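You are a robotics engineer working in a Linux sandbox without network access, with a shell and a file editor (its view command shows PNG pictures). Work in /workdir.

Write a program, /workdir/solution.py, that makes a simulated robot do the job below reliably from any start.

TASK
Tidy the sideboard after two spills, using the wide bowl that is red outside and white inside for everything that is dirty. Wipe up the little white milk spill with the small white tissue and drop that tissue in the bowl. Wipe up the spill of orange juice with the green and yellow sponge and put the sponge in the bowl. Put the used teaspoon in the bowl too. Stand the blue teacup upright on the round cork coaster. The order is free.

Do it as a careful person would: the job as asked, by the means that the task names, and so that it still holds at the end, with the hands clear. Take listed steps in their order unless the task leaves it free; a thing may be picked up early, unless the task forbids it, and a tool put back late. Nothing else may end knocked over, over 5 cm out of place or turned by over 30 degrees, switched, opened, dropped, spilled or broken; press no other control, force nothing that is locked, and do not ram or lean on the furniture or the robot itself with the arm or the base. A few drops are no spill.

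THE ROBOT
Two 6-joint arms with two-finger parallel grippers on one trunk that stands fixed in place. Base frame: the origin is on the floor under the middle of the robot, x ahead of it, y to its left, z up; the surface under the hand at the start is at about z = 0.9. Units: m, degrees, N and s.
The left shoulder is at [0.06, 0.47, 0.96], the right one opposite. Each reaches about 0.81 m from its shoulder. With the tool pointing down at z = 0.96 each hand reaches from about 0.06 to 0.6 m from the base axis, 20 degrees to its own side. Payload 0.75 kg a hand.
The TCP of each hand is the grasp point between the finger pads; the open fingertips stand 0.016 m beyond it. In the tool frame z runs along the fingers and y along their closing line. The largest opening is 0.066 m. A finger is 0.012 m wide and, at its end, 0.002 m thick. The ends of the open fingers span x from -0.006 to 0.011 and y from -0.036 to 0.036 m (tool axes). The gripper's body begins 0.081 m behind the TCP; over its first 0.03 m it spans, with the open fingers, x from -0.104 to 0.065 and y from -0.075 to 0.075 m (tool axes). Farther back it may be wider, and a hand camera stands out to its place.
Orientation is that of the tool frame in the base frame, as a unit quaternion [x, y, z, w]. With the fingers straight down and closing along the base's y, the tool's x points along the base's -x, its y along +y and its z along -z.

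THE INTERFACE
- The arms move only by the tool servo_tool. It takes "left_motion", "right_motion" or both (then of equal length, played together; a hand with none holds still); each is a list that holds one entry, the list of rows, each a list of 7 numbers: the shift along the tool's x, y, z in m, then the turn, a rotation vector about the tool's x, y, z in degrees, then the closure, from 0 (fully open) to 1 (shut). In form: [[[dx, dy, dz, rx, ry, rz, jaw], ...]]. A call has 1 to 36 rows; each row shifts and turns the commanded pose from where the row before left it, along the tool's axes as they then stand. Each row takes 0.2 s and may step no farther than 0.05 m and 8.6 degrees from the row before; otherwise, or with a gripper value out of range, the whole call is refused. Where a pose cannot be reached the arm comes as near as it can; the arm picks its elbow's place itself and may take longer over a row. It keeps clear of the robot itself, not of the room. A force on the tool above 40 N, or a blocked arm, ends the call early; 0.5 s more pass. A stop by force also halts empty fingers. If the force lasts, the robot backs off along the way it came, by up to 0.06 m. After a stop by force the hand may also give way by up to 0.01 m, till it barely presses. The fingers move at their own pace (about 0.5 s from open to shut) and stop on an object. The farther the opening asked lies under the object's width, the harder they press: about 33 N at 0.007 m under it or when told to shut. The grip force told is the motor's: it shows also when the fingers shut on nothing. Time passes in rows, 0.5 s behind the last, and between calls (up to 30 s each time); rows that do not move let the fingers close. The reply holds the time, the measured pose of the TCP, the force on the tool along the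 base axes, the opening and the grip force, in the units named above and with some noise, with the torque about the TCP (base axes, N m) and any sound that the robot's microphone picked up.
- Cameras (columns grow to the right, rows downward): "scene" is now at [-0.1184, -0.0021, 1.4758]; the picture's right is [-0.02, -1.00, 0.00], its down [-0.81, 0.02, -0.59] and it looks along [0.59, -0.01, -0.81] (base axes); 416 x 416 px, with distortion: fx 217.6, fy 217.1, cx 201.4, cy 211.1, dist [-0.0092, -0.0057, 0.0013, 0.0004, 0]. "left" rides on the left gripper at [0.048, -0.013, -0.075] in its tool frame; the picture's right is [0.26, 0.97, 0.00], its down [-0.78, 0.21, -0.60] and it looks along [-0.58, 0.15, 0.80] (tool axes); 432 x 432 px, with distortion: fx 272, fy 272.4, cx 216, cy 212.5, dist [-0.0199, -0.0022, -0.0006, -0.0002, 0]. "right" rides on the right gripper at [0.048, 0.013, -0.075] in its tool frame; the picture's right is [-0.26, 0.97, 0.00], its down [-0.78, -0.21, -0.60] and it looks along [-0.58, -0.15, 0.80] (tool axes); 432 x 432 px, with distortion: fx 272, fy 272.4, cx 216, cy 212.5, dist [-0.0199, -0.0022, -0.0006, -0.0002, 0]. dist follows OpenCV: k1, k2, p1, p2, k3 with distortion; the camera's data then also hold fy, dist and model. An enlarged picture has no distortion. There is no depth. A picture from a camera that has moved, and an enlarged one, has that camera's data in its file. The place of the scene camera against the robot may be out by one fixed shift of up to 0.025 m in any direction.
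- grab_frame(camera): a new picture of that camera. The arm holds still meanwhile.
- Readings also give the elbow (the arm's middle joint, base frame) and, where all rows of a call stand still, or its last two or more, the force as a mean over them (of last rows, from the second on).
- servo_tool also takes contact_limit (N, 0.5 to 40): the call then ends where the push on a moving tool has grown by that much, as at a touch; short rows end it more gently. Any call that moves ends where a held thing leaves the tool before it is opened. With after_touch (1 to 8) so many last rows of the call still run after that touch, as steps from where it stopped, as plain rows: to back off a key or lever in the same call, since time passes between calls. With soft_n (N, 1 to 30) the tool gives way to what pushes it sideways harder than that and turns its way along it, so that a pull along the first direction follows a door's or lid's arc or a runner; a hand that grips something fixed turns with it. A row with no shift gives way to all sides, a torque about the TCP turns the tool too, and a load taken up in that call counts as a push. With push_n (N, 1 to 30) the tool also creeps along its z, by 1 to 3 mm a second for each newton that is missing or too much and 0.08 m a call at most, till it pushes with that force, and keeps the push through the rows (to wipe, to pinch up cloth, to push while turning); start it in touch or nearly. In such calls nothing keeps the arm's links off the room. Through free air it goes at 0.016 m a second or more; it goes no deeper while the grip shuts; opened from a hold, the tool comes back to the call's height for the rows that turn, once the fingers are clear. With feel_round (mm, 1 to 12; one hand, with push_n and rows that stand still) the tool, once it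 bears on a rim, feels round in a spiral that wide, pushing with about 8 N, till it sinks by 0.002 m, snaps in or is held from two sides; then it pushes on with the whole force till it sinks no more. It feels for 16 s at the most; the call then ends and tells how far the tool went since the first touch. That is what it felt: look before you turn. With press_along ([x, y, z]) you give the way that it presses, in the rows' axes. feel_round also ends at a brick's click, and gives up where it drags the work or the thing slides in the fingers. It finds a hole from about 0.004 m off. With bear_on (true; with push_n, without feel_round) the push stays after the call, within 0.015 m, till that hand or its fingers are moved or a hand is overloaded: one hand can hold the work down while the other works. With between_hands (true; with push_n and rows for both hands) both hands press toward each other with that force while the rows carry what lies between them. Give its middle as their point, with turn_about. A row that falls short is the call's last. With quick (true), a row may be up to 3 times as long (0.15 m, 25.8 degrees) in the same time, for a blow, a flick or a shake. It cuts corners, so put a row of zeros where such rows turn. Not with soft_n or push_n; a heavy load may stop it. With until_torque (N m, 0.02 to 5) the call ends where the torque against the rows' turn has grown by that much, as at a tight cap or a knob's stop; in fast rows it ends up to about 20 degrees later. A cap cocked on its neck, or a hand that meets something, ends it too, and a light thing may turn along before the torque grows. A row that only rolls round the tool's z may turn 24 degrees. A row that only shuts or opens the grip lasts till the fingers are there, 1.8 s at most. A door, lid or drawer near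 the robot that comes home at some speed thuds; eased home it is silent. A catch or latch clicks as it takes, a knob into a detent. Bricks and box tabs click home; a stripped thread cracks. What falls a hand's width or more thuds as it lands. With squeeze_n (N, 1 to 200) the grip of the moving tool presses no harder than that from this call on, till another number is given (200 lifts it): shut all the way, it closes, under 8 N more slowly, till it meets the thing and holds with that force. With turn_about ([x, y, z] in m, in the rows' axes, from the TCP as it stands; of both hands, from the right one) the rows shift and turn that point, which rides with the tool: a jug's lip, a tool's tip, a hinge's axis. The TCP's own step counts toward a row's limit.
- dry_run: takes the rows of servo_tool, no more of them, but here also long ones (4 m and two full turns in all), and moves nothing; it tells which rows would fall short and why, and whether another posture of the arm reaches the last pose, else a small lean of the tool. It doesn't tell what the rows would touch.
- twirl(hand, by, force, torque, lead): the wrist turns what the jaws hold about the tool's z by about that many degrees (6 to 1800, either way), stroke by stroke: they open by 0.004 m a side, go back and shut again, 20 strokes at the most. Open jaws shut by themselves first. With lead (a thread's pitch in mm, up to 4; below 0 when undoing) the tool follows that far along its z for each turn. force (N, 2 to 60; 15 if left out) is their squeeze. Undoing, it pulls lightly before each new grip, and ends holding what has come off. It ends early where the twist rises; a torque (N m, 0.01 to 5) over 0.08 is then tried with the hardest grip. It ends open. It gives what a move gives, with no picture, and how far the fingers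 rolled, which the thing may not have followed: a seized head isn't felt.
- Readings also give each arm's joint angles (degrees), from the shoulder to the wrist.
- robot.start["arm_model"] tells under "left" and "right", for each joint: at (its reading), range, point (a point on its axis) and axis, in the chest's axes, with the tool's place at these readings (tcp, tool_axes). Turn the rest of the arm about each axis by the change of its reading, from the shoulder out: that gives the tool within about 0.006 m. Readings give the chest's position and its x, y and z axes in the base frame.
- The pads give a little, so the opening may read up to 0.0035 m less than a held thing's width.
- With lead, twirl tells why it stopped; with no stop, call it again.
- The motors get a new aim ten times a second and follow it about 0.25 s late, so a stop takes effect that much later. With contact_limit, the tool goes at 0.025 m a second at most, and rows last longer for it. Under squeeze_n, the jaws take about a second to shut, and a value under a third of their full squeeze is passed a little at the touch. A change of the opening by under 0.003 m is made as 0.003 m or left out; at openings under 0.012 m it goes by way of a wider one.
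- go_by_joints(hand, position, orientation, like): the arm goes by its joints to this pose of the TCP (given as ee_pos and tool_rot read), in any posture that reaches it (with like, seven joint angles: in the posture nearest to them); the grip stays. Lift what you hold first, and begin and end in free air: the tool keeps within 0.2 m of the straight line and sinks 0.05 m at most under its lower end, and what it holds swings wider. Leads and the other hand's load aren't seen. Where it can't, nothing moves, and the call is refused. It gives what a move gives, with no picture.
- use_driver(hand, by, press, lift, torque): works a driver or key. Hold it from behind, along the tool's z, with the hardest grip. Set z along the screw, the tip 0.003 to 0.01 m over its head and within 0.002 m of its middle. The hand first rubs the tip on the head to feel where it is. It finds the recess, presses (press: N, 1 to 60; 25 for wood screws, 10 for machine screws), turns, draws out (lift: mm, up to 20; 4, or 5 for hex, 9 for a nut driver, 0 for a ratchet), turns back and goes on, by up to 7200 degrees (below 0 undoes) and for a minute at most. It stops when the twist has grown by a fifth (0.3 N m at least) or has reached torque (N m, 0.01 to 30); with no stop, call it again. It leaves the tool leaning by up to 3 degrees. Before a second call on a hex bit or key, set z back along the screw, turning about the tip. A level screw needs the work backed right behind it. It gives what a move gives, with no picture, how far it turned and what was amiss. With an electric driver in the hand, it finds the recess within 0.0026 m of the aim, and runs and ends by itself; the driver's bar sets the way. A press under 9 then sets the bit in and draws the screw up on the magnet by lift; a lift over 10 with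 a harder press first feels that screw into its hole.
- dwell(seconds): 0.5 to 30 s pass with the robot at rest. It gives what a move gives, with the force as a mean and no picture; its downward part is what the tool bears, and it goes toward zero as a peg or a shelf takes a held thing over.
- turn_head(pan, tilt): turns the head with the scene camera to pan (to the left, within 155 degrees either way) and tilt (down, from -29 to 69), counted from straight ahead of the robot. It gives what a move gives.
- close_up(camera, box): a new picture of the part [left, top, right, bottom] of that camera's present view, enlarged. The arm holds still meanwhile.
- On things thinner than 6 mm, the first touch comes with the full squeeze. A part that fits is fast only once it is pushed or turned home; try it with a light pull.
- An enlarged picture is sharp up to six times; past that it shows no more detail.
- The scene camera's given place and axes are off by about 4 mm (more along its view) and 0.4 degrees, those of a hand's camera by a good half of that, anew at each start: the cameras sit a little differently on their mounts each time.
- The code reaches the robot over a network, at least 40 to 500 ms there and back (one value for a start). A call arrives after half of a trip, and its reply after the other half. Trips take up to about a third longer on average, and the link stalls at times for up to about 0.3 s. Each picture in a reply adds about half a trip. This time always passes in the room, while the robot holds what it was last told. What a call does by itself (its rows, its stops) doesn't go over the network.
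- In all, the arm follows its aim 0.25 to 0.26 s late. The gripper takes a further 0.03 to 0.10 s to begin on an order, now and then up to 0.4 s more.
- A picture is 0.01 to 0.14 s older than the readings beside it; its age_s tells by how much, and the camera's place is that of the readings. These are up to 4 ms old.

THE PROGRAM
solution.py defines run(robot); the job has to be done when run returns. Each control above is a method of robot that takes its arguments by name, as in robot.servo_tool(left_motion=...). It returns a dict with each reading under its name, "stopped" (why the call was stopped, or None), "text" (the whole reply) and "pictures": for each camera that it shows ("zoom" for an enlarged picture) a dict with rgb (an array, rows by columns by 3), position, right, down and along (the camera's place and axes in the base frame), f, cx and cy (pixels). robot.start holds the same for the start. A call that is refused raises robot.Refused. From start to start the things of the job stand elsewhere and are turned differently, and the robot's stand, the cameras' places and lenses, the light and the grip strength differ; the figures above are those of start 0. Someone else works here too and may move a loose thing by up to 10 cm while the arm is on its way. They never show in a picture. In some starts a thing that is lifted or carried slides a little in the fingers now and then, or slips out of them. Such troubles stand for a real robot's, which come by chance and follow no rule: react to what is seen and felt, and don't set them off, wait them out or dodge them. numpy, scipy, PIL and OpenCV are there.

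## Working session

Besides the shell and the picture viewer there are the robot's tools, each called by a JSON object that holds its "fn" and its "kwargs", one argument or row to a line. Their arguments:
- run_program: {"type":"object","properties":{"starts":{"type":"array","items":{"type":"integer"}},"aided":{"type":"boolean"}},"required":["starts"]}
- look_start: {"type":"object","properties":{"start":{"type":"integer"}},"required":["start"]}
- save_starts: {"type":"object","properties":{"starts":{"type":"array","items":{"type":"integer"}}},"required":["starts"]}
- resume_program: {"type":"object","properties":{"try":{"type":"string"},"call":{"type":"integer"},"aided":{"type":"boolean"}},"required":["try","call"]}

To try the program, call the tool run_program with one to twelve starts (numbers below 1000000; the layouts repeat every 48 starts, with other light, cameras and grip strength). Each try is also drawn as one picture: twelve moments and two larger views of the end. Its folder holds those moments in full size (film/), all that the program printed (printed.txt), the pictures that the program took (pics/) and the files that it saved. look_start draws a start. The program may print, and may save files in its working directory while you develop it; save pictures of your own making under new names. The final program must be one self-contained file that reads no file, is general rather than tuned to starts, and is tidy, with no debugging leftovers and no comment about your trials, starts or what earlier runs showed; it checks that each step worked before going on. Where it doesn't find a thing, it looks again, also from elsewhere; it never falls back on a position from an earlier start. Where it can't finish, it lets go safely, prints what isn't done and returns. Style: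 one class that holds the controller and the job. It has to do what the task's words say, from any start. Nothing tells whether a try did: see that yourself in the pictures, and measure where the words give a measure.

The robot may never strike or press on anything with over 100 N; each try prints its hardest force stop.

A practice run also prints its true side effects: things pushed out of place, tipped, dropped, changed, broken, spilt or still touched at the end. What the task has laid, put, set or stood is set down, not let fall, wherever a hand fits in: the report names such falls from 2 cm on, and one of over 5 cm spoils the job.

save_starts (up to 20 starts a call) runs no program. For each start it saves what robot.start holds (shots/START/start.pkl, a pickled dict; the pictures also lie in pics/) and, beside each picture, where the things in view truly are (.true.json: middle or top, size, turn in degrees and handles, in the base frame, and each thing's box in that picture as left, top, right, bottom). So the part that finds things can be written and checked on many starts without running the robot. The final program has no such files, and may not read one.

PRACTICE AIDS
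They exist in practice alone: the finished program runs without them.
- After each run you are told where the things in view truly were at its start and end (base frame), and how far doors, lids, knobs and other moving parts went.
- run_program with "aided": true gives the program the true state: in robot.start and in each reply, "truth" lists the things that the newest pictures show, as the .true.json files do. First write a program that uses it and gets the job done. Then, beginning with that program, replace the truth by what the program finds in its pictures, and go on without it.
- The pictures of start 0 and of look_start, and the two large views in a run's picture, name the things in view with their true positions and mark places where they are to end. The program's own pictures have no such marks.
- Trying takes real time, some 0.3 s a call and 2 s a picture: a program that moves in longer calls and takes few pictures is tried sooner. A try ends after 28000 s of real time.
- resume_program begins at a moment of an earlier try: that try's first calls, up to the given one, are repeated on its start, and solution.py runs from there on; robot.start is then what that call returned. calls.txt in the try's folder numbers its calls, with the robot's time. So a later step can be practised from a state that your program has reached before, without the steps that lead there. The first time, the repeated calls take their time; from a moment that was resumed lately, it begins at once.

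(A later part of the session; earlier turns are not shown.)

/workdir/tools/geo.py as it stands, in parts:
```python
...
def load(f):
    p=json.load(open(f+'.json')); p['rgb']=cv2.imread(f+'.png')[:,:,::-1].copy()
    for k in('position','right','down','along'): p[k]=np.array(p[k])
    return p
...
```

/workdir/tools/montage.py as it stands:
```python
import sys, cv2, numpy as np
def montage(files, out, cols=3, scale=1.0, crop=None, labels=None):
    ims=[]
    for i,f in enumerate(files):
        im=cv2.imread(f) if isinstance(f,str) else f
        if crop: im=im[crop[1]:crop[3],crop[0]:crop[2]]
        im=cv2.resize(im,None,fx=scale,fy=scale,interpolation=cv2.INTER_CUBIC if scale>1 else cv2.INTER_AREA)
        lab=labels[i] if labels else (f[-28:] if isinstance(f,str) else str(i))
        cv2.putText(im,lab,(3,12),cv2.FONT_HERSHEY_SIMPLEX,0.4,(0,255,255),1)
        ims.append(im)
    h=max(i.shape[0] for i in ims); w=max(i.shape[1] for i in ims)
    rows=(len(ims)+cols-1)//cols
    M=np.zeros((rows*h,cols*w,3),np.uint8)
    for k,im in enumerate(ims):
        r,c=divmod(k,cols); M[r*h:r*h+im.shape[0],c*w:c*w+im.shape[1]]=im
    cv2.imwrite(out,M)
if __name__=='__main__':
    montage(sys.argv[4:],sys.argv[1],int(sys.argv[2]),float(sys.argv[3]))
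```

```bash
cd /workdir; cat > exp/base.py <<'E'
import numpy as np, pickle, cv2
from scipy.spatial.transform import Rotation as Rot, Slerp
np.set_printoptions(suppress=True,linewidth=200)
SH={'left':np.array([0.06,0.47,0.96]),'right':np.array([0.06,-0.47,0.96])}
DOWN=Rot.from_quat([0,1,0,0])
LOG=open('log.txt','w')
def say(*a): print(*a,file=LOG,flush=True)
def orient(side,p,yaw=0,lean=0,absyaw=None):
    d=np.array(p)-SH[side]; a=np.arctan2(d[1],d[0])
    if absyaw is not None: yaw=(absyaw-np.degrees(a)+90)%180-90
    return Rot.from_euler('z',a)*Rot.from_euler('y',-np.radians(lean))*Rot.from_euler('z',np.radians(yaw))*DOWN
def jac(h,p,R):
    z=R.apply([0,0,1]); W=p-0.2*z; w=W-SH[h]; D=min(np.linalg.norm(w),0.6055)
    n=np.cross([0,0,1],w); n/=np.linalg.norm(n); u=w/np.linalg.norm(w); up=np.cross(u,n)
    a=(0.3059**2-0.3**2+D*D)/(2*D); E=SH[h]+a*u+np.sqrt(0.3059**2-a*a)*up
    f=(W-E)/np.linalg.norm(W-E); k=np.cross(f,z); k/=np.linalg.norm(k)
    ax=[np.array([0,0,1.]),n,n,f,k,z]; pt=[SH[h],SH[h],E,W,W,W]
    return np.array([np.r_[np.cross(a,p-q),a] for a,q in zip(ax,pt)]).T
class B:
    def __init__(s,robot,cal=None):
        s.r=robot; s.st=dict(robot.start); s.jaw={h:0.0 if s.st[h+'_opening']>0.06 else 1.0 for h in SH}; s.log=[]
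        s.cal=cal or {h:(np.zeros(3),np.zeros(3)) for h in SH}
        s.cmd={h:s.raw(h) for h in SH}; s.trace=[]
    def up(s,r):
        s.st.update(r); return r
    def raw(s,h): return np.array(s.st[h+'_ee_pos']),Rot.from_quat(s.st[h+'_tool_rot'])
    def pose(s,h):
        p,R=s.raw(h); return p+np.array(s.cal[h][1])/1000,Rot.from_rotvec(np.radians(s.cal[h][0]))*R
    def lag(s,h):
        p,R=s.raw(h); pc,Rc=s.cmd[h]
        return np.degrees(np.linalg.solve(jac(h,p,R),np.r_[p-pc,(R*Rc.inv()).as_rotvec()]))
    def move(s,h,p=None,R=None,jaw=None,step=0.03,hold=0,rel=True,**kw):
        p0,R0=s.pose(h); p=p0 if p is None else np.array(p,float); R=R0 if R is None else R
        if jaw is not None: s.jaw[h]=jaw
        pc,Rc=s.cmd[h]
        if rel: pe,Re=pc+p-p0,R*R0.inv()*Rc
        else: pe,Re=p-np.array(s.cal[h][1])/1000,Rot.from_rotvec(-np.radians(s.cal[h][0]))*R
        n=int(max(1,np.ceil(np.linalg.norm(pe-pc)/step),np.ceil(np.degrees((Rc.inv()*Re).magnitude())/7)))
        sl=Slerp([0,1],Rot.concatenate([Rc,Re])); rows=[]
        for k in range(n):
            Ra,Rb=sl(k/n),sl((k+1)/n)
            rows.append([*Ra.inv().apply((pe-pc)/n),*np.degrees((Ra.inv()*Rb).as_rotvec()),s.jaw[h]])
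        rows+=[[0,0,0,0,0,0,s.jaw[h]]]*hold
        for k in range(0,len(rows),36):
            r=s.rows(h,rows[k:k+36],quiet=True,**kw)
            if r['stopped']: break
        p1,R1=s.pose(h)
        say(h[0],s.st['time'],'aim',p.round(3),'err',((p1-p)*1000).round(1),'lag',s.lag(h).round(2),'F',np.round(s.st[h+'_wrist_force']),'g',s.st[h+'_opening'],s.st[h+'_gripper_force'],s.extra(r))
        return r
    def extra(s,r): return [l for l in r['text'].split('\n') if not l.startswith(('left_','right_','chest','head','time','left joints','right joints'))] or ''
    def go(s,h,p,R=None,n=2,**kw):
        R=s.pose(h)[1] if R is None else R
        s.move(h,p,R,rel=False,**kw)
        for _ in range(n):
            if np.linalg.norm(s.pose(h)[0]-p)<0.0015: break
            s.move(h,p,R)
    def rows(s,h,rows,quiet=False,**kw):
        r=s.up(s.r.servo_tool(**{h+'_motion':[[[float(x) for x in row] for row in rows]]},**kw)); s.jaw[h]=rows[-1][6]
        pc,Rc=s.cmd[h]
        for row in rows: pc=pc+Rc.apply(row[:3]); Rc=Rc*Rot.from_rotvec(np.radians(row[3:6]))
        s.cmd[h]=(pc,Rc)
        if r['stopped'] or 'push_n' in kw: s.cmd[h]=s.raw(h)
        s.trace.append(dict(h=h,cmd=(pc,Rc.as_quat()),state={k:v for k,v in r.items() if k not in('pictures',)},kw=kw))
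        if not quiet: say(h[0],s.st['time'],'at',s.pose(h)[0].round(4),'lag',s.lag(h).round(2),'F',np.round(s.st[h+'_wrist_force']),'g',s.st[h+'_opening'],s.st[h+'_gripper_force'],s.extra(r))
        return r
    def grip(s,h,jaw,**kw): return s.rows(h,[[0,0,0,0,0,0,jaw]]*2,**kw)
    def keep(s,p,r,tag):
        s.log.append(dict(pic=p,state={k:v for k,v in s.st.items() if k not in('pictures','text')},truth=r.get('truth'),tag=tag)); s.T=things(r.get('truth',[]))
        s.save(); return p
    def grab(s,c,tag=''):
        r=s.r.grab_frame(camera=c); return s.keep(dict(r['pictures'][c],cam=c),r,tag)
    def zoom(s,X,half,tag='',show=None):
        p=s.scene; d=np.array(X)-p['position']; z=d@p['along']
        u,v=p['cx']+p['f']*(d@p['right'])/z,p['cy']+p['f']*(d@p['down'])/z; hh=p['f']*half/z
        b=[int(np.clip(u-hh,0,416-2*hh)),int(np.clip(v-hh,0,416-2*hh))]
        r=s.r.close_up(camera='scene',box=b+[b[0]+int(2*hh),b[1]+int(2*hh)]); p=s.keep(dict(r['pictures']['zoom'],cam='zoom'),r,tag)
        if show: say('  #',tag,{k:v for k,v in s.T.get(show,{}).items() if k in('centre','yaw','tilt','foot_top_z','top_z','lies_open')})
        return p
    def head(s,pan,tilt):
        s.up(s.r.turn_head(pan=pan,tilt=tilt)); s.scene=s.grab('scene'); return s.scene
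    def save(s): pickle.dump(s.log,open('log.pkl','wb')); pickle.dump(s.trace,open('trace.pkl','wb'))
def things(lst):
    d={}
    for x in lst:
        if 'centre' in x: d.setdefault(x['name'],x)
    return d
Z=np.array([0,0,1.])
E
cat > exp/e2.py <<'E'
def run(robot):
    b=B(robot,{'left':([1.3,-0.5,-0.7],[-1.5,-1.2,-2.5]),'right':([-2.3,-1.8,2],[2,8,-8])}); b.scene=robot.start['pictures']['scene']
    T=things(robot.start['truth']); bowl=np.array(T['noodle bowl']['centre']); h='left'
    # spoon
    sp=T['teaspoon']; c=np.array(sp['handles'][0]); c[2]=0.9; R=orient(h,c,absyaw=sp['yaw']); say(sp)
    b.go(h,c+0.15*Z,R,jaw=0.4); b.grab(h,'spoon hover')
    b.go(h,c+0.035*Z,R); b.grab(h,'spoon near')
    for k in range(7): b.rows(h,[[0,0,0.005,0,0,0,0.4]])
    b.zoom(c,0.1,'spoon down','teaspoon')
    b.grip(h,1); b.grab(h,'spoon shut')
    b.move(h,c+0.15*Z); b.zoom(c+0.13*Z,0.12,'spoon up','teaspoon'); b.grab(h,'spoon up')
    t=np.array([bowl[0],bowl[1],0]); b.go(h,t+1.03*Z,R); b.go(h,t+0.985*Z,R); b.zoom(bowl,0.14,'spoon in','teaspoon')
    b.grip(h,0.6); b.zoom(bowl,0.14,'spoon let','teaspoon'); b.move(h,t+1.1*Z,jaw=0)
    # sponge
    k=np.array(T['sponge']['corners'])[:,:2]; e=max([k[1]-k[0],k[2]-k[1]],key=np.linalg.norm); c=np.r_[k.mean(0),0.9]
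    R=orient(h,c,absyaw=np.degrees(np.arctan2(e[1],e[0])))
    b.go(h,c+0.2*Z,R); b.go(h,c+0.12*Z,R); b.grab(h,'sponge hover'); b.go(h,c+0.06*Z,R); b.grab(h,'sponge near')
    b.go(h,c+0.027*Z,R,step=0.01); b.grab(h,'sponge down'); b.zoom(c,0.1,'sponge down','sponge')
    b.grip(h,0.25); b.grip(h,0.35); b.zoom(c,0.1,'sponge shut','sponge')
    b.move(h,c+0.06*Z); b.grab(h,'sponge up'); b.zoom(c,0.1,'sponge up','sponge')
    j=np.array([0.345,0.355,0.9]); b.go(h,j+0.05*Z+[0,-0.07,0],R)
    for k in range(7): b.rows(h,[[0,0,0.005,0,0,0,0.35]])
    b.zoom(j,0.12,'sponge press','sponge')
    d=R.inv().apply([0,0.012,0]); b.rows(h,[[*d,0,0,0,0.35]]*12); b.zoom(j,0.12,'stroke 1','sponge')
    b.rows(h,[[*-d,0,0,0,0.35]]*12); b.zoom(j,0.12,'stroke 2','sponge')
    b.rows(h,[[*d,0,0,0,0.35]]*12+[[*-d,0,0,0,0.35]]*12); b.zoom(j,0.12,'stroke 4','sponge')
    b.go(h,j+0.15*Z+[0,-0.07,0],R,n=0); b.go(h,t+1.05*Z,R); b.zoom(j,0.12,'after','sponge')
    b.go(h,t+0.985*Z,R);  b.zoom(bowl,0.14,'sponge in','sponge'); b.grip(h,0); b.move(h,t+1.12*Z); b.go(h,np.array([0.25,0.45,1.15]),DOWN,n=0); b.zoom(bowl,0.14,'sponge let','sponge')
E
cat exp/base.py exp/e2.py > solution.py
cat > tools/showlog.py <<'E'
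import sys,pickle; sys.path.insert(0,'/workdir/tools')
from montage import montage
L=pickle.load(open(sys.argv[1]+'/log.pkl','rb')); a=int(sys.argv[2]) if len(sys.argv)>2 else 0; b=int(sys.argv[3]) if len(sys.argv)>3 else None
sc=float(sys.argv[4]) if len(sys.argv)>4 else 0.7
L=list(enumerate(L))[a:b]
montage([l['pic']['rgb'][:,:,::-1].copy() for i,l in L],'/workdir/view/a.png',int(1600/432/sc),sc,labels=[f"{i} {l['tag']}" for i,l in L])
E
```

```text
(no output)
```

{"fn": "run_program", "kwargs": {
  "starts": [9],
  "aided": true
}}

```text
start 9: the program ran to its end; ended at 95 s after 78 calls; force stops 0; side effects: sponge is still touched; picture: runs/006_start9/film.png
truly, at the start (base frame, m): small tissue middle [0.409, -0.083, 0.905], its own corners [[0.348, -0.063, 0.9], [0.39, -0.151, 0.9], [0.475, -0.113, 0.906], [0.429, -0.017, 0.9]], 92% lying open; noodle bowl middle [0.356, 0.087, 0.942], turned -177.0 degrees; teaspoon middle [0.502, 0.252, 0.907], turned 167.0 degrees; sponge middle [0.318, 0.257, 0.916]; teacup middle [0.31, -0.232, 0.931], turned -7.0 degrees; coaster top [0.604, 0.093, 0.906], turned 22.0 degrees; purple towel middle [0.578, -0.568, 1.111], its own corners [[0.589, -0.306, 0.903], [0.48, -0.881, 0.906], [0.689, -0.922, 1.101], [0.701, -0.26, 1.101]], 24% lying open; spare vacuum jug middle [0.595, -0.405, 1.067], turned 107.0 degrees; spare vacuum jug middle [0.595, -0.58, 1.067], turned 107.0 degrees; spare vacuum jug middle [0.594, -0.755, 1.055], turned 107.0 degrees; coaster middle [0.604, 0.093, 0.903], turned 22.0 degrees
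truly, at the end (base frame, m): small tissue middle [0.409, -0.083, 0.905], its own corners [[0.348, -0.063, 0.9], [0.39, -0.151, 0.9], [0.475, -0.113, 0.906], [0.429, -0.017, 0.9]], 92% lying open; noodle bowl middle [0.357, 0.084, 0.942], turned 180.0 degrees; teaspoon middle [0.346, 0.096, 0.956], turned 164.0 degrees; sponge middle [0.255, 0.451, 1.137]; teacup middle [0.31, -0.232, 0.931], turned -7.0 degrees; coaster top [0.604, 0.093, 0.906], turned 22.0 degrees; purple towel middle [0.578, -0.568, 1.111], its own corners [[0.589, -0.306, 0.903], [0.48, -0.881, 0.906], [0.689, -0.922, 1.101], [0.701, -0.26, 1.101]], 24% lying open; spare vacuum jug middle [0.595, -0.405, 1.067], turned 107.0 degrees; spare vacuum jug middle [0.595, -0.58, 1.067], turned 107.0 degrees; water jug lid middle [0.552, 0.62, 1.226], turned to -0.0 degrees (shut 0.0, open 80.0); water jug middle [0.532, 0.624, 1.058], turned -11.0 degrees; spare vacuum jug middle [0.594, -0.755, 1.055], turned 107.0 degrees; jug end drawer middle [0.404, 0.455, 0.748], slid to 0.0 (shut 0.0, open 0.268)
truly, parts that move: jug end drawer slides from 0 (shut) to 268 (open) mm: 0 at the start, 0 to 0 on the way, 0 at the end; water jug lid turns from 0 (shut) to 80 (open) degrees: -0 at the start, -0 to -0 on the way, -0 at the end; centre drawer slides from 0 (shut) to 268 (open) mm: 0 at the start, 0 to 0 on the way, 0 at the end
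```

```bash
cd /workdir; cat runs/006_start9/log.txt; python tools/showlog.py runs/006_start9
```

```text
{'name': 'teaspoon', 'centre': [0.502, 0.252, 0.907], 'size': [0.14, 0.029, 0.014], 'yaw': 167.0, 'tilt': 0, 'foot_top_z': [0.9, 0.914], 'handles': [[0.521, 0.248, 0.907]]}
l 2.5 aim [0.521 0.248 1.05 ] err [0.6 0.  1.1] lag [ 0.18  0.33 -0.8  -0.41  0.45 -0.19] F [-24.  11. -12.] g 0.04 0.0 
l 4.6 aim [0.521 0.248 0.935] err [ -0.1   0.6 -13.2] lag [ 0.25  1.55 -0.11 -0.5  -0.03  0.11] F [17. -8.  3.] g 0.04 0.1 
l 5.7 aim [0.521 0.248 0.935] err [ 0.1  1.2 -6.1] lag [ 0.45  2.04  0.21 -0.7  -0.32  0.19] F [19. -8. -1.] g 0.04 0.1 
l 6.7 aim [0.521 0.248 0.935] err [-1.4 -0.5 -2.1] lag [ 0.4   2.17  0.4  -0.87 -0.22  0.36] F [ 0.  0. -8.] g 0.04 0.1 
l 8.2 at [0.521  0.2468 0.9339] lag [ 0.39  1.91 -0.31 -0.83  0.29  0.32] F [21. -9.  2.] g 0.04 0.0 
l 9.2 at [0.521  0.2472 0.9305] lag [ 0.32  1.68 -0.23 -0.54  0.29  0.22] F [ 21. -10.   3.] g 0.04 0.0 
l 10.3 at [0.5203 0.2471 0.9266] lag [ 0.29  1.49 -0.11 -0.54  0.35  0.19] F [20. -8.  2.] g 0.04 0.1 
l 11.4 at [0.5208 0.2463 0.9248] lag [ 0.24  1.23 -0.28 -0.54  0.43  0.25] F [17. -7.  3.] g 0.04 0.1 
l 12.4 at [0.5197 0.2465 0.9195] lag [ 0.21  0.98  0.21 -0.54  0.18  0.13] F [16. -7.  2.] g 0.04 0.1 
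l 13.4 at [0.521  0.2457 0.9187] lag [ 0.18  0.74 -0.19 -0.5   0.35  0.09] F [12. -6.  3.] g 0.04 0.0 
l 14.4 at [0.5215 0.2455 0.9169] lag [ 0.19  0.4  -0.23 -0.5   0.36  0.1 ] F [10. -4.  4.] g 0.04 0.0 
  # spoon down {'centre': [0.502, 0.252, 0.907], 'yaw': 167.0, 'tilt': 0, 'foot_top_z': [0.9, 0.914]}
l 16.4 at [0.5213 0.2461 0.9156] lag [ 0.16  0.42 -0.01 -0.28  0.2  -0.09] F [13. -6.  5.] g 0.0061 33.2 
l 18.6 aim [0.521 0.248 1.05 ] err [-2.2 -1.   3.6] lag [ 0.02 -0.82  1.46 -0.45 -0.58 -0.16] F [-23.  10. -11.] g 0.0058 33.4 
  # spoon up {'centre': [0.501, 0.254, 1.044], 'yaw': 167.0, 'tilt': 5, 'foot_top_z': [1.031, 1.057]}
l 22.0 aim [0.356 0.087 1.03 ] err [ 2.3  0.9 -9.8] lag [ 0.25  1.06  0.17  0.07 -0.02  0.37] F [ 2. -2. -3.] g 0.0058 32.8 
l 23.1 aim [0.356 0.087 1.03 ] err [ 0.  -0.6 -5.9] lag [ 0.28  1.87 -0.01 -0.11  0.3   0.36] F [ 6. -7. -2.] g 0.0058 33.2 
l 24.1 aim [0.356 0.087 1.03 ] err [-0.8 -0.4  0. ] lag [ 0.22  1.96 -0.17 -0.21  0.57  0.24] F [ 8. -9. -1.] g 0.0058 32.8 
l 25.5 aim [0.356 0.087 0.985] err [-0.7 -1.8  6.6] lag [-0.16 -0.18 -0.97 -0.09  0.71 -0.3 ] F [ 3. -4.  6.] g 0.0058 33.0 
l 26.5 aim [0.356 0.087 0.985] err [-0.1 -1.1  1.1] lag [-0.21 -0.25 -1.06 -0.18  0.61 -0.46] F [ 1. -0.  6.] g 0.0058 33.1 
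l 27.5 aim [0.356 0.087 0.985] err [ 0.1 -0.1 -1.8] lag [-0.2  -0.23 -0.76 -0.2   0.25 -0.68] F [ 2. -3.  6.] g 0.0058 33.0 
  # spoon in {'centre': [0.34, 0.095, 0.975], 'yaw': 167.0, 'tilt': 4, 'foot_top_z': [0.963, 0.986]}
l 30.3 at [0.3566 0.0883 0.982 ] lag [-0.19 -0.13 -0.69  0.12  0.41 -0.8 ] F [-6.  9. -6.] g 0.0259 0.0 
  # spoon let {'centre': [0.344, 0.093, 0.955], 'yaw': 164.0, 'tilt': 17, 'foot_top_z': [0.931, 0.979]}
l 32.5 aim [0.356 0.087 1.1  ] err [ 1.1  0.5 -3.3] lag [-0.08  0.35 -0.9   0.21  0.23  0.08] F [-16.  19. -14.] g 0.0659 0.0 
l 34.5 aim [0.318 0.257 1.1  ] err [ 2.3 -4.5 -5. ] lag [-0.09  1.44 -0.68 -0.45  0.23 -0.23] F [11. -9.  8.] g 0.0659 0.1 
l 35.6 aim [0.318 0.257 1.1  ] err [-0.3  0.8  0.6] lag [-0.07  1.37 -0.69 -0.35  0.42 -0.44] F [10. -8.  5.] g 0.0659 0.1 
l 37.0 aim [0.318 0.257 1.02 ] err [-2.  -0.6  5. ] lag [-0.19 -0.43 -0.48 -0.18  0.76 -0.39] F [ 2. -4.  5.] g 0.0659 0.1 
l 38.0 aim [0.318 0.257 1.02 ] err [ 1.  -0.3  1.6] lag [ 0.03 -0.65 -0.53 -0.43  0.49 -0.34] F [-0. -1.  7.] g 0.0659 0.1 
l 39.1 aim [0.318 0.257 1.02 ] err [ 1.1 -0.2 -1.2] lag [ 0.14 -0.57 -0.39 -0.47  0.08 -0.04] F [-2.  2.  2.] g 0.0659 0.1 
l 40.7 aim [0.318 0.257 0.96 ] err [-1.1 -1.   6.5] lag [-0.32 -0.74 -0.44  0.13  0.67 -0.23] F [ 1. -0.  6.] g 0.0659 0.2 
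l 41.8 aim [0.318 0.257 0.96 ] err [-0.7 -1.1 -0.6] lag [-0.46 -1.02  0.01 -0.03 -0.01 -0.5 ] F [ 1. -2.  6.] g 0.0659 0.1 
l 43.7 aim [0.318 0.257 0.927] err [ 1.3 -2.9  8. ] lag [-0.1  -0.77 -0.71 -0.28  0.42 -0.21] F [ 1. -1.  7.] g 0.0659 0.0 
l 44.7 aim [0.318 0.257 0.927] err [-1.  -1.8  0.6] lag [-0.26 -0.91 -0.68 -0.61  0.34 -0.16] F [ 1. -2. 10.] g 0.0659 0.3 
l 45.8 aim [0.318 0.257 0.927] err [-1.3 -1.7 -0.5] lag [-0.46 -0.97 -0.49 -0.94  0.04 -0.04] F [-0. -4. 10.] g 0.0659 0.3 
  # sponge down {'centre': [0.317, 0.255, 0.919], 'top_z': 0.941}
l 47.9 at [0.3167 0.2555 0.9249] lag [-0.37 -0.74 -0.44 -1.05 -0.03  0.1 ] F [-6.  0.  6.] g 0.0493 4.5 
l 49.5 at [0.3168 0.2546 0.9252] lag [ 0.  0. -0.  0.  0.  0.] F [-5.  2. -1.] g 0.0413 6.3 ['stopped in row 2 (left hand): the held thing left the tool; the commanded pose is now the measured one']
  # sponge shut {'centre': [0.317, 0.256, 0.919], 'top_z': 0.942}
l 51.7 aim [0.318 0.257 0.96 ] err [-3.   3.4 -8.6] lag [ 0.01  0.72  0.92  0.23 -0.16 -0.04] F [ -0.  -1. -10.] g 0.0419 2.7 
  # sponge up {'centre': [0.315, 0.26, 0.934], 'top_z': 0.964}
l 54.0 aim [0.345 0.285 0.95 ] err [-2.9  4.3  2. ] lag [ 0.51 -0.98  0.76 -0.25  0.23  0.64] F [-10.   6.  -1.] g 0.0419 2.6 
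l 55.0 aim [0.345 0.285 0.95 ] err [ 0.7  1.6 -0.3] lag [ 0.54 -0.87  0.71  0.21  0.37  0.55] F [-10.   7.  -1.] g 0.0419 3.1 
l 56.0 aim [0.345 0.285 0.95 ] err [ 1.4 -1.3 -0.1] lag [ 0.33 -0.75  0.57  0.46  0.04  0.41] F [-5.  3.  0.] g 0.0419 2.6 
l 57.1 at [0.3489 0.2815 0.9485] lag [ 0.29 -0.8  -0.09  0.42  0.14  0.37] F [1. 1. 5.] g 0.0419 3.1 
l 58.2 at [0.3493 0.281  0.9441] lag [ 0.23 -0.89 -0.1   0.5   0.02  0.28] F [ 1. -0.  8.] g 0.0419 3.2 
l 59.2 at [0.35   0.2805 0.9405] lag [ 0.25 -0.86 -0.42  0.5   0.31  0.28] F [2. 1. 8.] g 0.0419 2.7 
l 60.2 at [0.3505 0.28   0.9371] lag [ 0.22 -0.94 -0.64  0.55  0.51  0.11] F [ 2. -0.  9.] g 0.0419 3.4 
l 61.3 at [0.3511 0.2798 0.9321] lag [ 0.29 -1.02 -0.54  0.51  0.23  0.19] F [ 2.  1. 11.] g 0.0419 3.5 
l 62.3 at [0.3516 0.2797 0.9283] lag [ 0.49 -1.03 -0.78  0.22  0.52  0.39] F [ 3.  0. 13.] g 0.0419 3.5 
l 63.4 at [0.3518 0.2791 0.9258] lag [ 0.45 -1.39 -0.84  0.23  0.59  0.34] F [ 3.  0. 17.] g 0.0419 3.6 
  # sponge press {'centre': [0.351, 0.279, 0.919], 'top_z': 0.945}
l 67.1 at [0.3514 0.4029 0.9236] lag [-1.74 -1.22 -1.5  -2.88 -0.05 -0.64] F [ 10. -18.  28.] g 0.0435 7.9 
  # stroke 1 {'centre': [0.351, 0.381, 0.917], 'top_z': 0.952}
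l 70.8 at [0.3506 0.2851 0.9191] lag [ 0.9  -0.98  0.01  0.79  0.33  0.52] F [-9. 10.  4.] g 0.0422 3.5 
  # stroke 2 {'centre': [0.35, 0.293, 0.919], 'top_z': 0.953}
l 76.9 at [0.3487 0.2847 0.9174] lag [ 0.65 -1.15  0.59  0.84 -0.19  0.4 ] F [-9. 11.  3.] g 0.0442 3.9 
  # stroke 4 {'centre': [0.349, 0.291, 0.919], 'top_z': 0.952}
l 79.6 aim [0.345 0.285 1.05 ] err [  0.2  -0.1 -43.6] lag [ 0.  0. -0.  0.  0.  0.] F [ 0.  1. -1.] g 0.0426 4.3 ['stopped in row 4 (left hand): the held thing left the tool; the commanded pose is now the measured one']
l 82.0 aim [0.356 0.087 1.05 ] err [ 0.9 -0.7  1.3] lag [-0.    0.09 -0.4   0.09  0.02 -0.09] F [-14.  18. -10.] g 0.0426 4.8 
l 83.0 aim [0.356 0.087 1.05 ] err [ 0.7 -1.2 -0.1] lag [-0.11  0.4  -0.89  0.29  0.14 -0.25] F [ 5. -4.  5.] g 0.0426 4.4 
  # after {'centre': [0.357, 0.087, 1.033], 'top_z': 1.062}
l 84.9 aim [0.356 0.087 0.985] err [ 0.9 -2.8 -5. ] lag [-0.21  1.23 -1.04  0.21  0.49 -0.43] F [ 14. -17.   8.] g 0.0429 5.6 
l 85.9 aim [0.356 0.087 0.985] err [-1.6 -2.3 -4.3] lag [-0.39  1.67 -0.91 -0.11  0.17 -0.21] F [ 13. -19.   6.] g 0.0429 5.0 
l 87.0 aim [0.356 0.087 0.985] err [-0.4 -0.9 -1.3] lag [-0.38  1.79 -0.85 -0.4   0.01 -0.03] F [  7. -11.  -0.] g 0.0429 4.8 
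  # sponge in {'centre': [0.357, 0.087, 0.972], 'top_z': 1.004}
l 88.9 at [0.356  0.0889 0.9822] lag [-0.19  1.69 -0.4  -0.27  0.05  0.04] F [ 13. -18.   3.] g 0.0659 0.0 
l 90.8 aim [0.356 0.087 1.12 ] err [ 0.2  4.8 11.5] lag [ 0.01 -1.51  3.04  0.21 -1.3   0.09] F [-8. 11. -8.] g 0.0659 0.3 
l 94.4 aim [0.25 0.45 1.15] err [ 1.6  0.9 -4.2] lag [ 0.95 -0.03  0.88 -0.66 -0.91  0.78] F [10. -1.  7.] g 0.0659 0.5 
  # sponge let {'centre': [0.256, 0.452, 1.138], 'top_z': 1.186}
```

View /workdir/view/a.png

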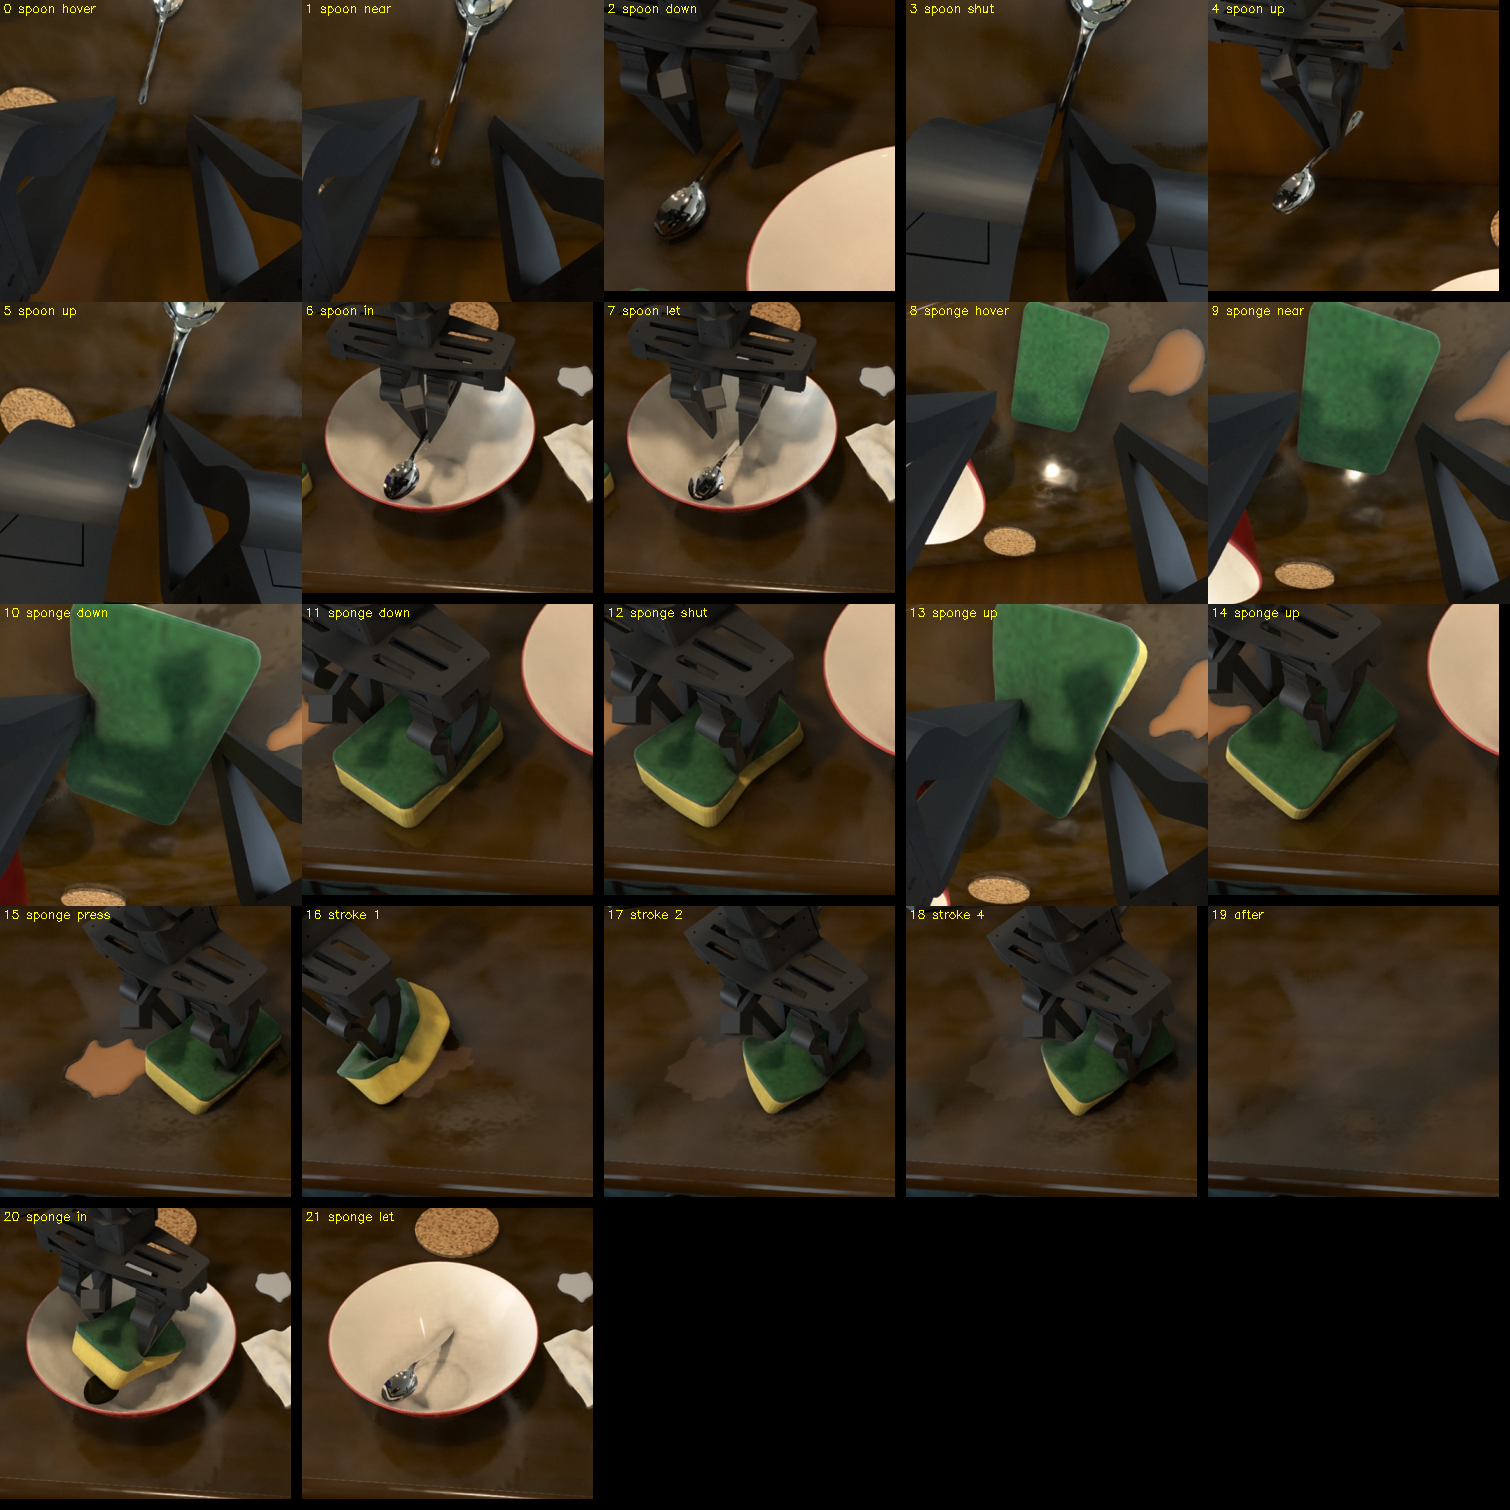

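```bash
cd /workdir; cat > exp/e3.py <<'E'
def run(robot):
    b=B(robot,{'left':([1.3,-0.5,-0.7],[-1.5,-1.2,-2.5]),'right':([-2.3,-1.8,2],[2,8,-8])}); b.scene=robot.start['pictures']['scene']
    T=things(robot.start['truth']); bowl=np.array(T['noodle bowl']['centre']); h='right'
    b.go('left',np.array([0.25,0.45,1.15]),DOWN,n=0)
    y=np.radians(T['teacup']['yaw']); c=np.r_[np.array(T['teacup']['centre'][:2])-0.013*np.array([np.cos(y),np.sin(y)]),0.9]
    R=orient(h,c); g=c+R.apply([0,0.040,0])+0.052*Z
    b.go(h,g+0.15*Z,R,n=0,jaw=0.3); b.go(h,g+0.06*Z,R); b.grab(h,'cup hover'); b.go(h,g,R); b.grab(h,'cup down')
    b.grip(h,1,squeeze_n=20); b.zoom(c,0.1,'cup shut','teacup'); b.grab(h,'cup shut')
    b.go(h,g+0.04*Z,R,n=1); b.zoom(c+0.04*Z,0.1,'cup up','teacup'); b.grab(h,'cup up')
    g2=g+[0,-0.12,0]; b.go(h,g2+0.02*Z,R,n=1); b.zoom(c+[0,-0.12,0],0.1,'cup moved','teacup')
    for k in range(8): b.rows(h,[[0,0,0.005,0,0,0,1]])
    b.zoom(c+[0,-0.12,0],0.1,'cup set','teacup'); b.grip(h,0.5,squeeze_n=200); b.go(h,g2+0.1*Z,R,n=0);  b.zoom(c+[0,-0.12,0],0.1,'cup let','teacup')
    c=np.array(T['small tissue']['centre']); c[2]=0.9; R=orient(h,c,lean=10)
    b.go(h,c+0.12*Z,R,jaw=0.3); b.grab(h,'tissue hover'); b.go(h,c+0.03*Z,R)
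    for k in range(6): b.rows(h,[[*R.inv().apply([0,0,-0.005]),0,0,0,0.3]])
    b.zoom(c,0.1,'tissue down','small tissue'); b.grab(h,'tissue down')
    b.grip(h,1); b.zoom(c,0.1,'tissue shut','small tissue'); b.grab(h,'tissue shut')
    b.go(h,c+0.06*Z,R,n=1); b.zoom(c,0.1,'tissue up','small tissue'); b.grab(h,'tissue up')
    m=np.array([0.52,-0.048,0.9]); R=orient(h,m,lean=22); u=(m-SH[h])*[1,1,0]; u/=np.linalg.norm(u); v=np.cross(Z,u)
    b.go(h,m-0.04*v+0.06*Z,R,n=1); b.go(h,m-0.04*v+0.03*Z,R,n=1)
    for k in range(5): b.rows(h,[[*R.inv().apply([0,0,-0.005]),0,0,0,1]])
    b.zoom(m,0.1,'milk press','small tissue')
    d=R.inv().apply(0.008*v); b.rows(h,[[*d,0,0,0,1]]*11); b.zoom(m,0.1,'stroke 1','small tissue')
    b.rows(h,[[*-d,0,0,0,1]]*11); b.zoom(m,0.1,'stroke 2','small tissue')
    b.go(h,m-0.04*v+0.15*Z,R,n=0); b.zoom(m,0.1,'lifted','small tissue')
    t=np.array([bowl[0],bowl[1],0]); R=orient(h,t,lean=28)
    b.go(h,t+1.06*Z-[0.02,0.02,0],R,n=0); b.zoom(m,0.1,'after','small tissue'); b.go(h,t+1.0*Z,R,n=1); b.zoom(bowl,0.14,'tissue in','small tissue'); b.grip(h,0); b.zoom(bowl,0.14,'tissue let','small tissue'); b.go(h,t+1.08*Z-[0.02,0.03,0],R,n=0); b.grab(h,'end'); b.go(h,np.array([0.25,-0.45,1.15]),DOWN,n=0); b.zoom(bowl,0.14,'end','small tissue')
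E
cat exp/base.py exp/e3.py > solution.py
```

```text
(no output)
```

{"fn": "run_program", "kwargs": {
  "starts": [9],
  "aided": true
}}

```text
start 9: the program ran to its end; ended at 93 s after 80 calls; force stops 0; side effects: sponge was laid on the spill, not wiped over it; picture: runs/007_start9/film.png
truly, at the start (base frame, m): small tissue middle [0.409, -0.083, 0.905], its own corners [[0.348, -0.063, 0.9], [0.39, -0.151, 0.9], [0.475, -0.113, 0.906], [0.429, -0.017, 0.9]], 92% lying open; noodle bowl middle [0.356, 0.087, 0.942], turned -177.0 degrees; teaspoon middle [0.502, 0.252, 0.907], turned 167.0 degrees; sponge middle [0.318, 0.257, 0.916]; teacup middle [0.31, -0.232, 0.931], turned -7.0 degrees; coaster top [0.604, 0.093, 0.906], turned 22.0 degrees; purple towel middle [0.578, -0.568, 1.111], its own corners [[0.589, -0.306, 0.903], [0.48, -0.881, 0.906], [0.689, -0.922, 1.101], [0.701, -0.26, 1.101]], 24% lying open; spare vacuum jug middle [0.595, -0.405, 1.067], turned 107.0 degrees; spare vacuum jug middle [0.595, -0.58, 1.067], turned 107.0 degrees; spare vacuum jug middle [0.594, -0.755, 1.055], turned 107.0 degrees; coaster middle [0.604, 0.093, 0.903], turned 22.0 degrees
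truly, at the end (base frame, m): small tissue middle [0.371, 0.083, 0.917], its own corners [[0.355, 0.084, 0.908], [0.353, 0.045, 0.924], [0.402, 0.094, 0.927], [0.375, 0.129, 0.927]], 25% lying open; noodle bowl middle [0.356, 0.087, 0.942], turned -177.0 degrees; teaspoon middle [0.502, 0.252, 0.907], turned 167.0 degrees; sponge middle [0.318, 0.257, 0.916]; teacup middle [0.305, -0.363, 0.931], turned -24.0 degrees; coaster top [0.604, 0.093, 0.906], turned 22.0 degrees; purple towel middle [0.578, -0.568, 1.111], its own corners [[0.589, -0.306, 0.903], [0.48, -0.881, 0.906], [0.689, -0.922, 1.101], [0.701, -0.26, 1.101]], 24% lying open; water jug lid middle [0.552, 0.62, 1.226], turned to -0.0 degrees (shut 0.0, open 80.0); water jug middle [0.532, 0.624, 1.058], turned -11.0 degrees; spare vacuum jug middle [0.595, -0.405, 1.067], turned 107.0 degrees; spare vacuum jug middle [0.595, -0.58, 1.067], turned 107.0 degrees; jug end drawer middle [0.404, 0.455, 0.748], slid to 0.0 (shut 0.0, open 0.268)
truly, parts that move: water jug lid turns from 0 (shut) to 80 (open) degrees: -0 at the start, -0 to -0 on the way, -0 at the end; jug end drawer slides from 0 (shut) to 268 (open) mm: 0 at the start, 0 to 0 on the way, 0 at the end; centre drawer slides from 0 (shut) to 268 (open) mm: 0 at the start, 0 to 0 on the way, 0 at the end; towel end drawer slides from 0 (shut) to 268 (open) mm: 0 at the start, 0 to 0 on the way, 0 at the end
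```

```bash
cd /workdir; cut -c1-150 runs/007_start9/log.txt | sed 's/lag \[[^]]*\]//' | awk 'NR>4' | grep -v " aim .*err.*g 0.04[0-9]* 0\.[0-9] $"; python tools/showlog.py runs/007_start9
```

```text
r 16.1 at [ 0.2688 -0.2035  0.9501]  F [ 1. -1.  3.] g 0.0054 22.0 
  # cup shut {'centre': [0.307, -0.245, 0.933], 'yaw': -22.0, 'tilt': 5, 'foot_top_z': [0.897, 0.97]}
r 18.2 aim [ 0.269 -0.202  0.992] err [  0.1  -0.3 -13.4]  F [  2.   0. -10.] g 0.0038 17.8 
r 19.4 aim [ 0.269 -0.202  0.992] err [-0.8 -0.3  1.9]  F [ 3.  2. -8.] g 0.0038 16.9 
  # cup up {'centre': [0.304, -0.242, 0.97], 'yaw': -21.0, 'tilt': 10, 'foot_top_z': [0.927, 1.012]}
r 22.3 aim [ 0.269 -0.322  0.972] err [ 0.7  2.4 -4.1]  F [11.  8.  1.] g 0.0038 17.3 
r 23.3 aim [ 0.269 -0.322  0.972] err [ 0.8  0.2 -0.6]  F [ 9.  8. -2.] g 0.0038 17.2 
  # cup moved {'centre': [0.305, -0.363, 0.947], 'yaw': -21.0, 'tilt': 10, 'foot_top_z': [0.905, 0.99]}
r 24.9 at [ 0.2688 -0.3233  0.9686]  F [8. 6. 2.] g 0.0038 17.5 
r 25.9 at [ 0.2687 -0.3238  0.9652]  F [6. 5. 4.] g 0.0038 17.2 
r 26.9 at [ 0.2681 -0.324   0.9608]  F [6. 2. 3.] g 0.0038 17.5 
r 27.9 at [ 0.2677 -0.3243  0.9574]  F [4. 2. 4.] g 0.0038 16.9 
r 28.9 at [ 0.268  -0.322   0.9549]  F [ 0.  3. 11.] g 0.0038 17.9 
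r 29.9 at [ 0.2685 -0.321   0.9522]  F [-2.  3. 13.] g 0.0045 19.2 
r 31.0 at [ 0.2691 -0.3201  0.9484]  F [-1.  3. 17.] g 0.0051 20.8 
r 32.0 at [ 0.2691 -0.3195  0.9468]  F [-1.  3. 31.] g 0.0054 22.1 
  # cup set {'centre': [0.305, -0.363, 0.931], 'yaw': -24.0, 'tilt': 0, 'foot_top_z': [0.9, 0.962]}
r 33.9 at [ 0.2681 -0.3231  0.938 ]  F [-2.  1.  6.] g 0.0333 0.1 
r 35.5 aim [ 0.269 -0.322  1.052] err [-2.2 -1.7 -7.9]  F [ 2. -0. -8.] g 0.0333 0.1 
  # cup let {'centre': [0.305, -0.363, 0.931], 'yaw': -24.0, 'tilt': 0, 'foot_top_z': [0.9, 0.962]}
r 45.1 at [ 0.41   -0.0831  0.9258]  F [-8. -7.  1.] g 0.0461 0.0 
r 46.1 at [ 0.4112 -0.082   0.9246]  F [2. 2. 6.] g 0.0461 0.1 
r 47.2 at [ 0.4117 -0.0817  0.9198]  F [0. 2. 6.] g 0.0461 0.2 
r 48.2 at [ 0.4125 -0.0807  0.9161]  F [0. 3. 5.] g 0.0461 0.0 
r 49.2 at [ 0.4122 -0.081   0.9117]  F [ 4.  5. 11.] g 0.0461 0.1 
r 50.2 at [ 0.4139 -0.0797  0.9117]  F [ 5.  5. 14.] g 0.0461 0.2 
  # tissue down {'centre': [0.41, -0.081, 0.903], 'top_z': 0.912, 'lies_open': 0.96}
r 53.4 at [ 0.4154 -0.0798  0.9115]  F [-1. -4. 11.] g 0.0016 28.0 
  # tissue shut {'centre': [0.412, -0.085, 0.908], 'top_z': 0.927, 'lies_open': 0.54}
r 55.7 aim [ 0.409 -0.083  0.96 ] err [ -0.5  -1.7 -22.7]  F [ 0. -0. -8.] g 0.0016 27.7 
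r 56.7 aim [ 0.409 -0.083  0.96 ] err [-1.1 -1.2  0.7]  F [ 1.  0. -7.] g 0.0016 27.8 
  # tissue up {'centre': [0.405, -0.09, 0.951], 'top_z': 0.972, 'lies_open': 0.52}
r 59.6 aim [ 0.547 -0.077  0.96 ] err [-5.4 -0.8 -2.3]  F [-20. -16.  -5.] g 0.0016 28.6 
r 60.6 aim [ 0.547 -0.077  0.96 ] err [ 2.2 -0.2 -0.7]  F [-22. -16.  -6.] g 0.0016 28.2 
r 62.1 aim [ 0.547 -0.077  0.93 ] err [ 0.9 -1.5 -1.9]  F [7. 4. 6.] g 0.0016 27.9 
r 63.1 aim [ 0.547 -0.077  0.93 ] err [ 0.7 -1.1 -2.2]  F [0. 0. 3.] g 0.0016 29.0 
r 64.1 at [ 0.5484 -0.0779  0.9257]  F [ 0. -0.  5.] g 0.0016 28.1 
r 65.1 at [ 0.5477 -0.078   0.9201]  F [6. 4. 6.] g 0.0016 28.0 
r 66.2 at [ 0.5479 -0.0778  0.9169]  F [4. 4. 6.] g 0.0016 28.4 
r 67.3 at [ 0.548  -0.0772  0.9137]  F [3. 2. 6.] g 0.0016 28.3 
r 68.3 at [ 0.5493 -0.076   0.9127]  F [14. 10. 12.] g 0.0016 27.9 
  # milk press {'centre': [0.548, -0.08, 0.909], 'top_z': 0.927, 'lies_open': 0.46}
r 71.8 at [ 0.4929 -0.013   0.9127]  F [-14. -18.   1.] g 0.0016 28.1 
  # stroke 1 {'centre': [0.496, -0.022, 0.907], 'top_z': 0.928, 'lies_open': 0.34}
r 75.4 at [ 0.5415 -0.0667  0.9129]  F [-7. -0.  6.] g 0.0016 27.3 
  # stroke 2 {'centre': [0.535, -0.065, 0.906], 'top_z': 0.92, 'lies_open': 0.33}
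r 77.8 aim [ 0.547 -0.077  1.05 ] err [ -0.8  -1.3 -17.7]  F [-11.  -7.  -3.] g 0.0016 28.5 ['right han
  # lifted {'centre': [0.545, -0.081, 1.01], 'top_z': 1.036, 'lies_open': 0.22}
r 81.0 aim [0.336 0.067 1.06 ] err [  3.2   0.3 -40.1]  F [13. 25.  6.] g 0.0016 28.1 
  # after {'centre': [0.34, 0.066, 1.002], 'top_z': 1.029, 'lies_open': 0.21}
r 82.9 aim [0.356 0.087 1.   ] err [ -0.7  -2.5 -16.5]  F [1. 3. 6.] g 0.0016 28.3 
r 83.9 aim [0.356 0.087 1.   ] err [-0.2 -0.5 -4.9]  F [-12. -21.  -6.] g 0.0016 28.2 
  # tissue in {'centre': [0.357, 0.086, 0.978], 'top_z': 1.005, 'lies_open': 0.2}
r 86.0 at [0.3558 0.0867 0.9953]  F [-3. -5.  1.] g 0.0659 0.1 
  # tissue let {'centre': [0.371, 0.083, 0.917], 'top_z': 0.94, 'lies_open': 0.25}
r 88.0 aim [0.336 0.057 1.08 ] err [  0.8   2.5 -35.9]  F [12. 21.  4.] g 0.0659 0.0 
r 92.9 aim [ 0.25 -0.45  1.15] err [  0.9   0.1 -19.3]  F [ 2.  2. -8.] g 0.0659 0.0 
  # end {'centre': [0.371, 0.083, 0.917], 'top_z': 0.94, 'lies_open': 0.25}
```

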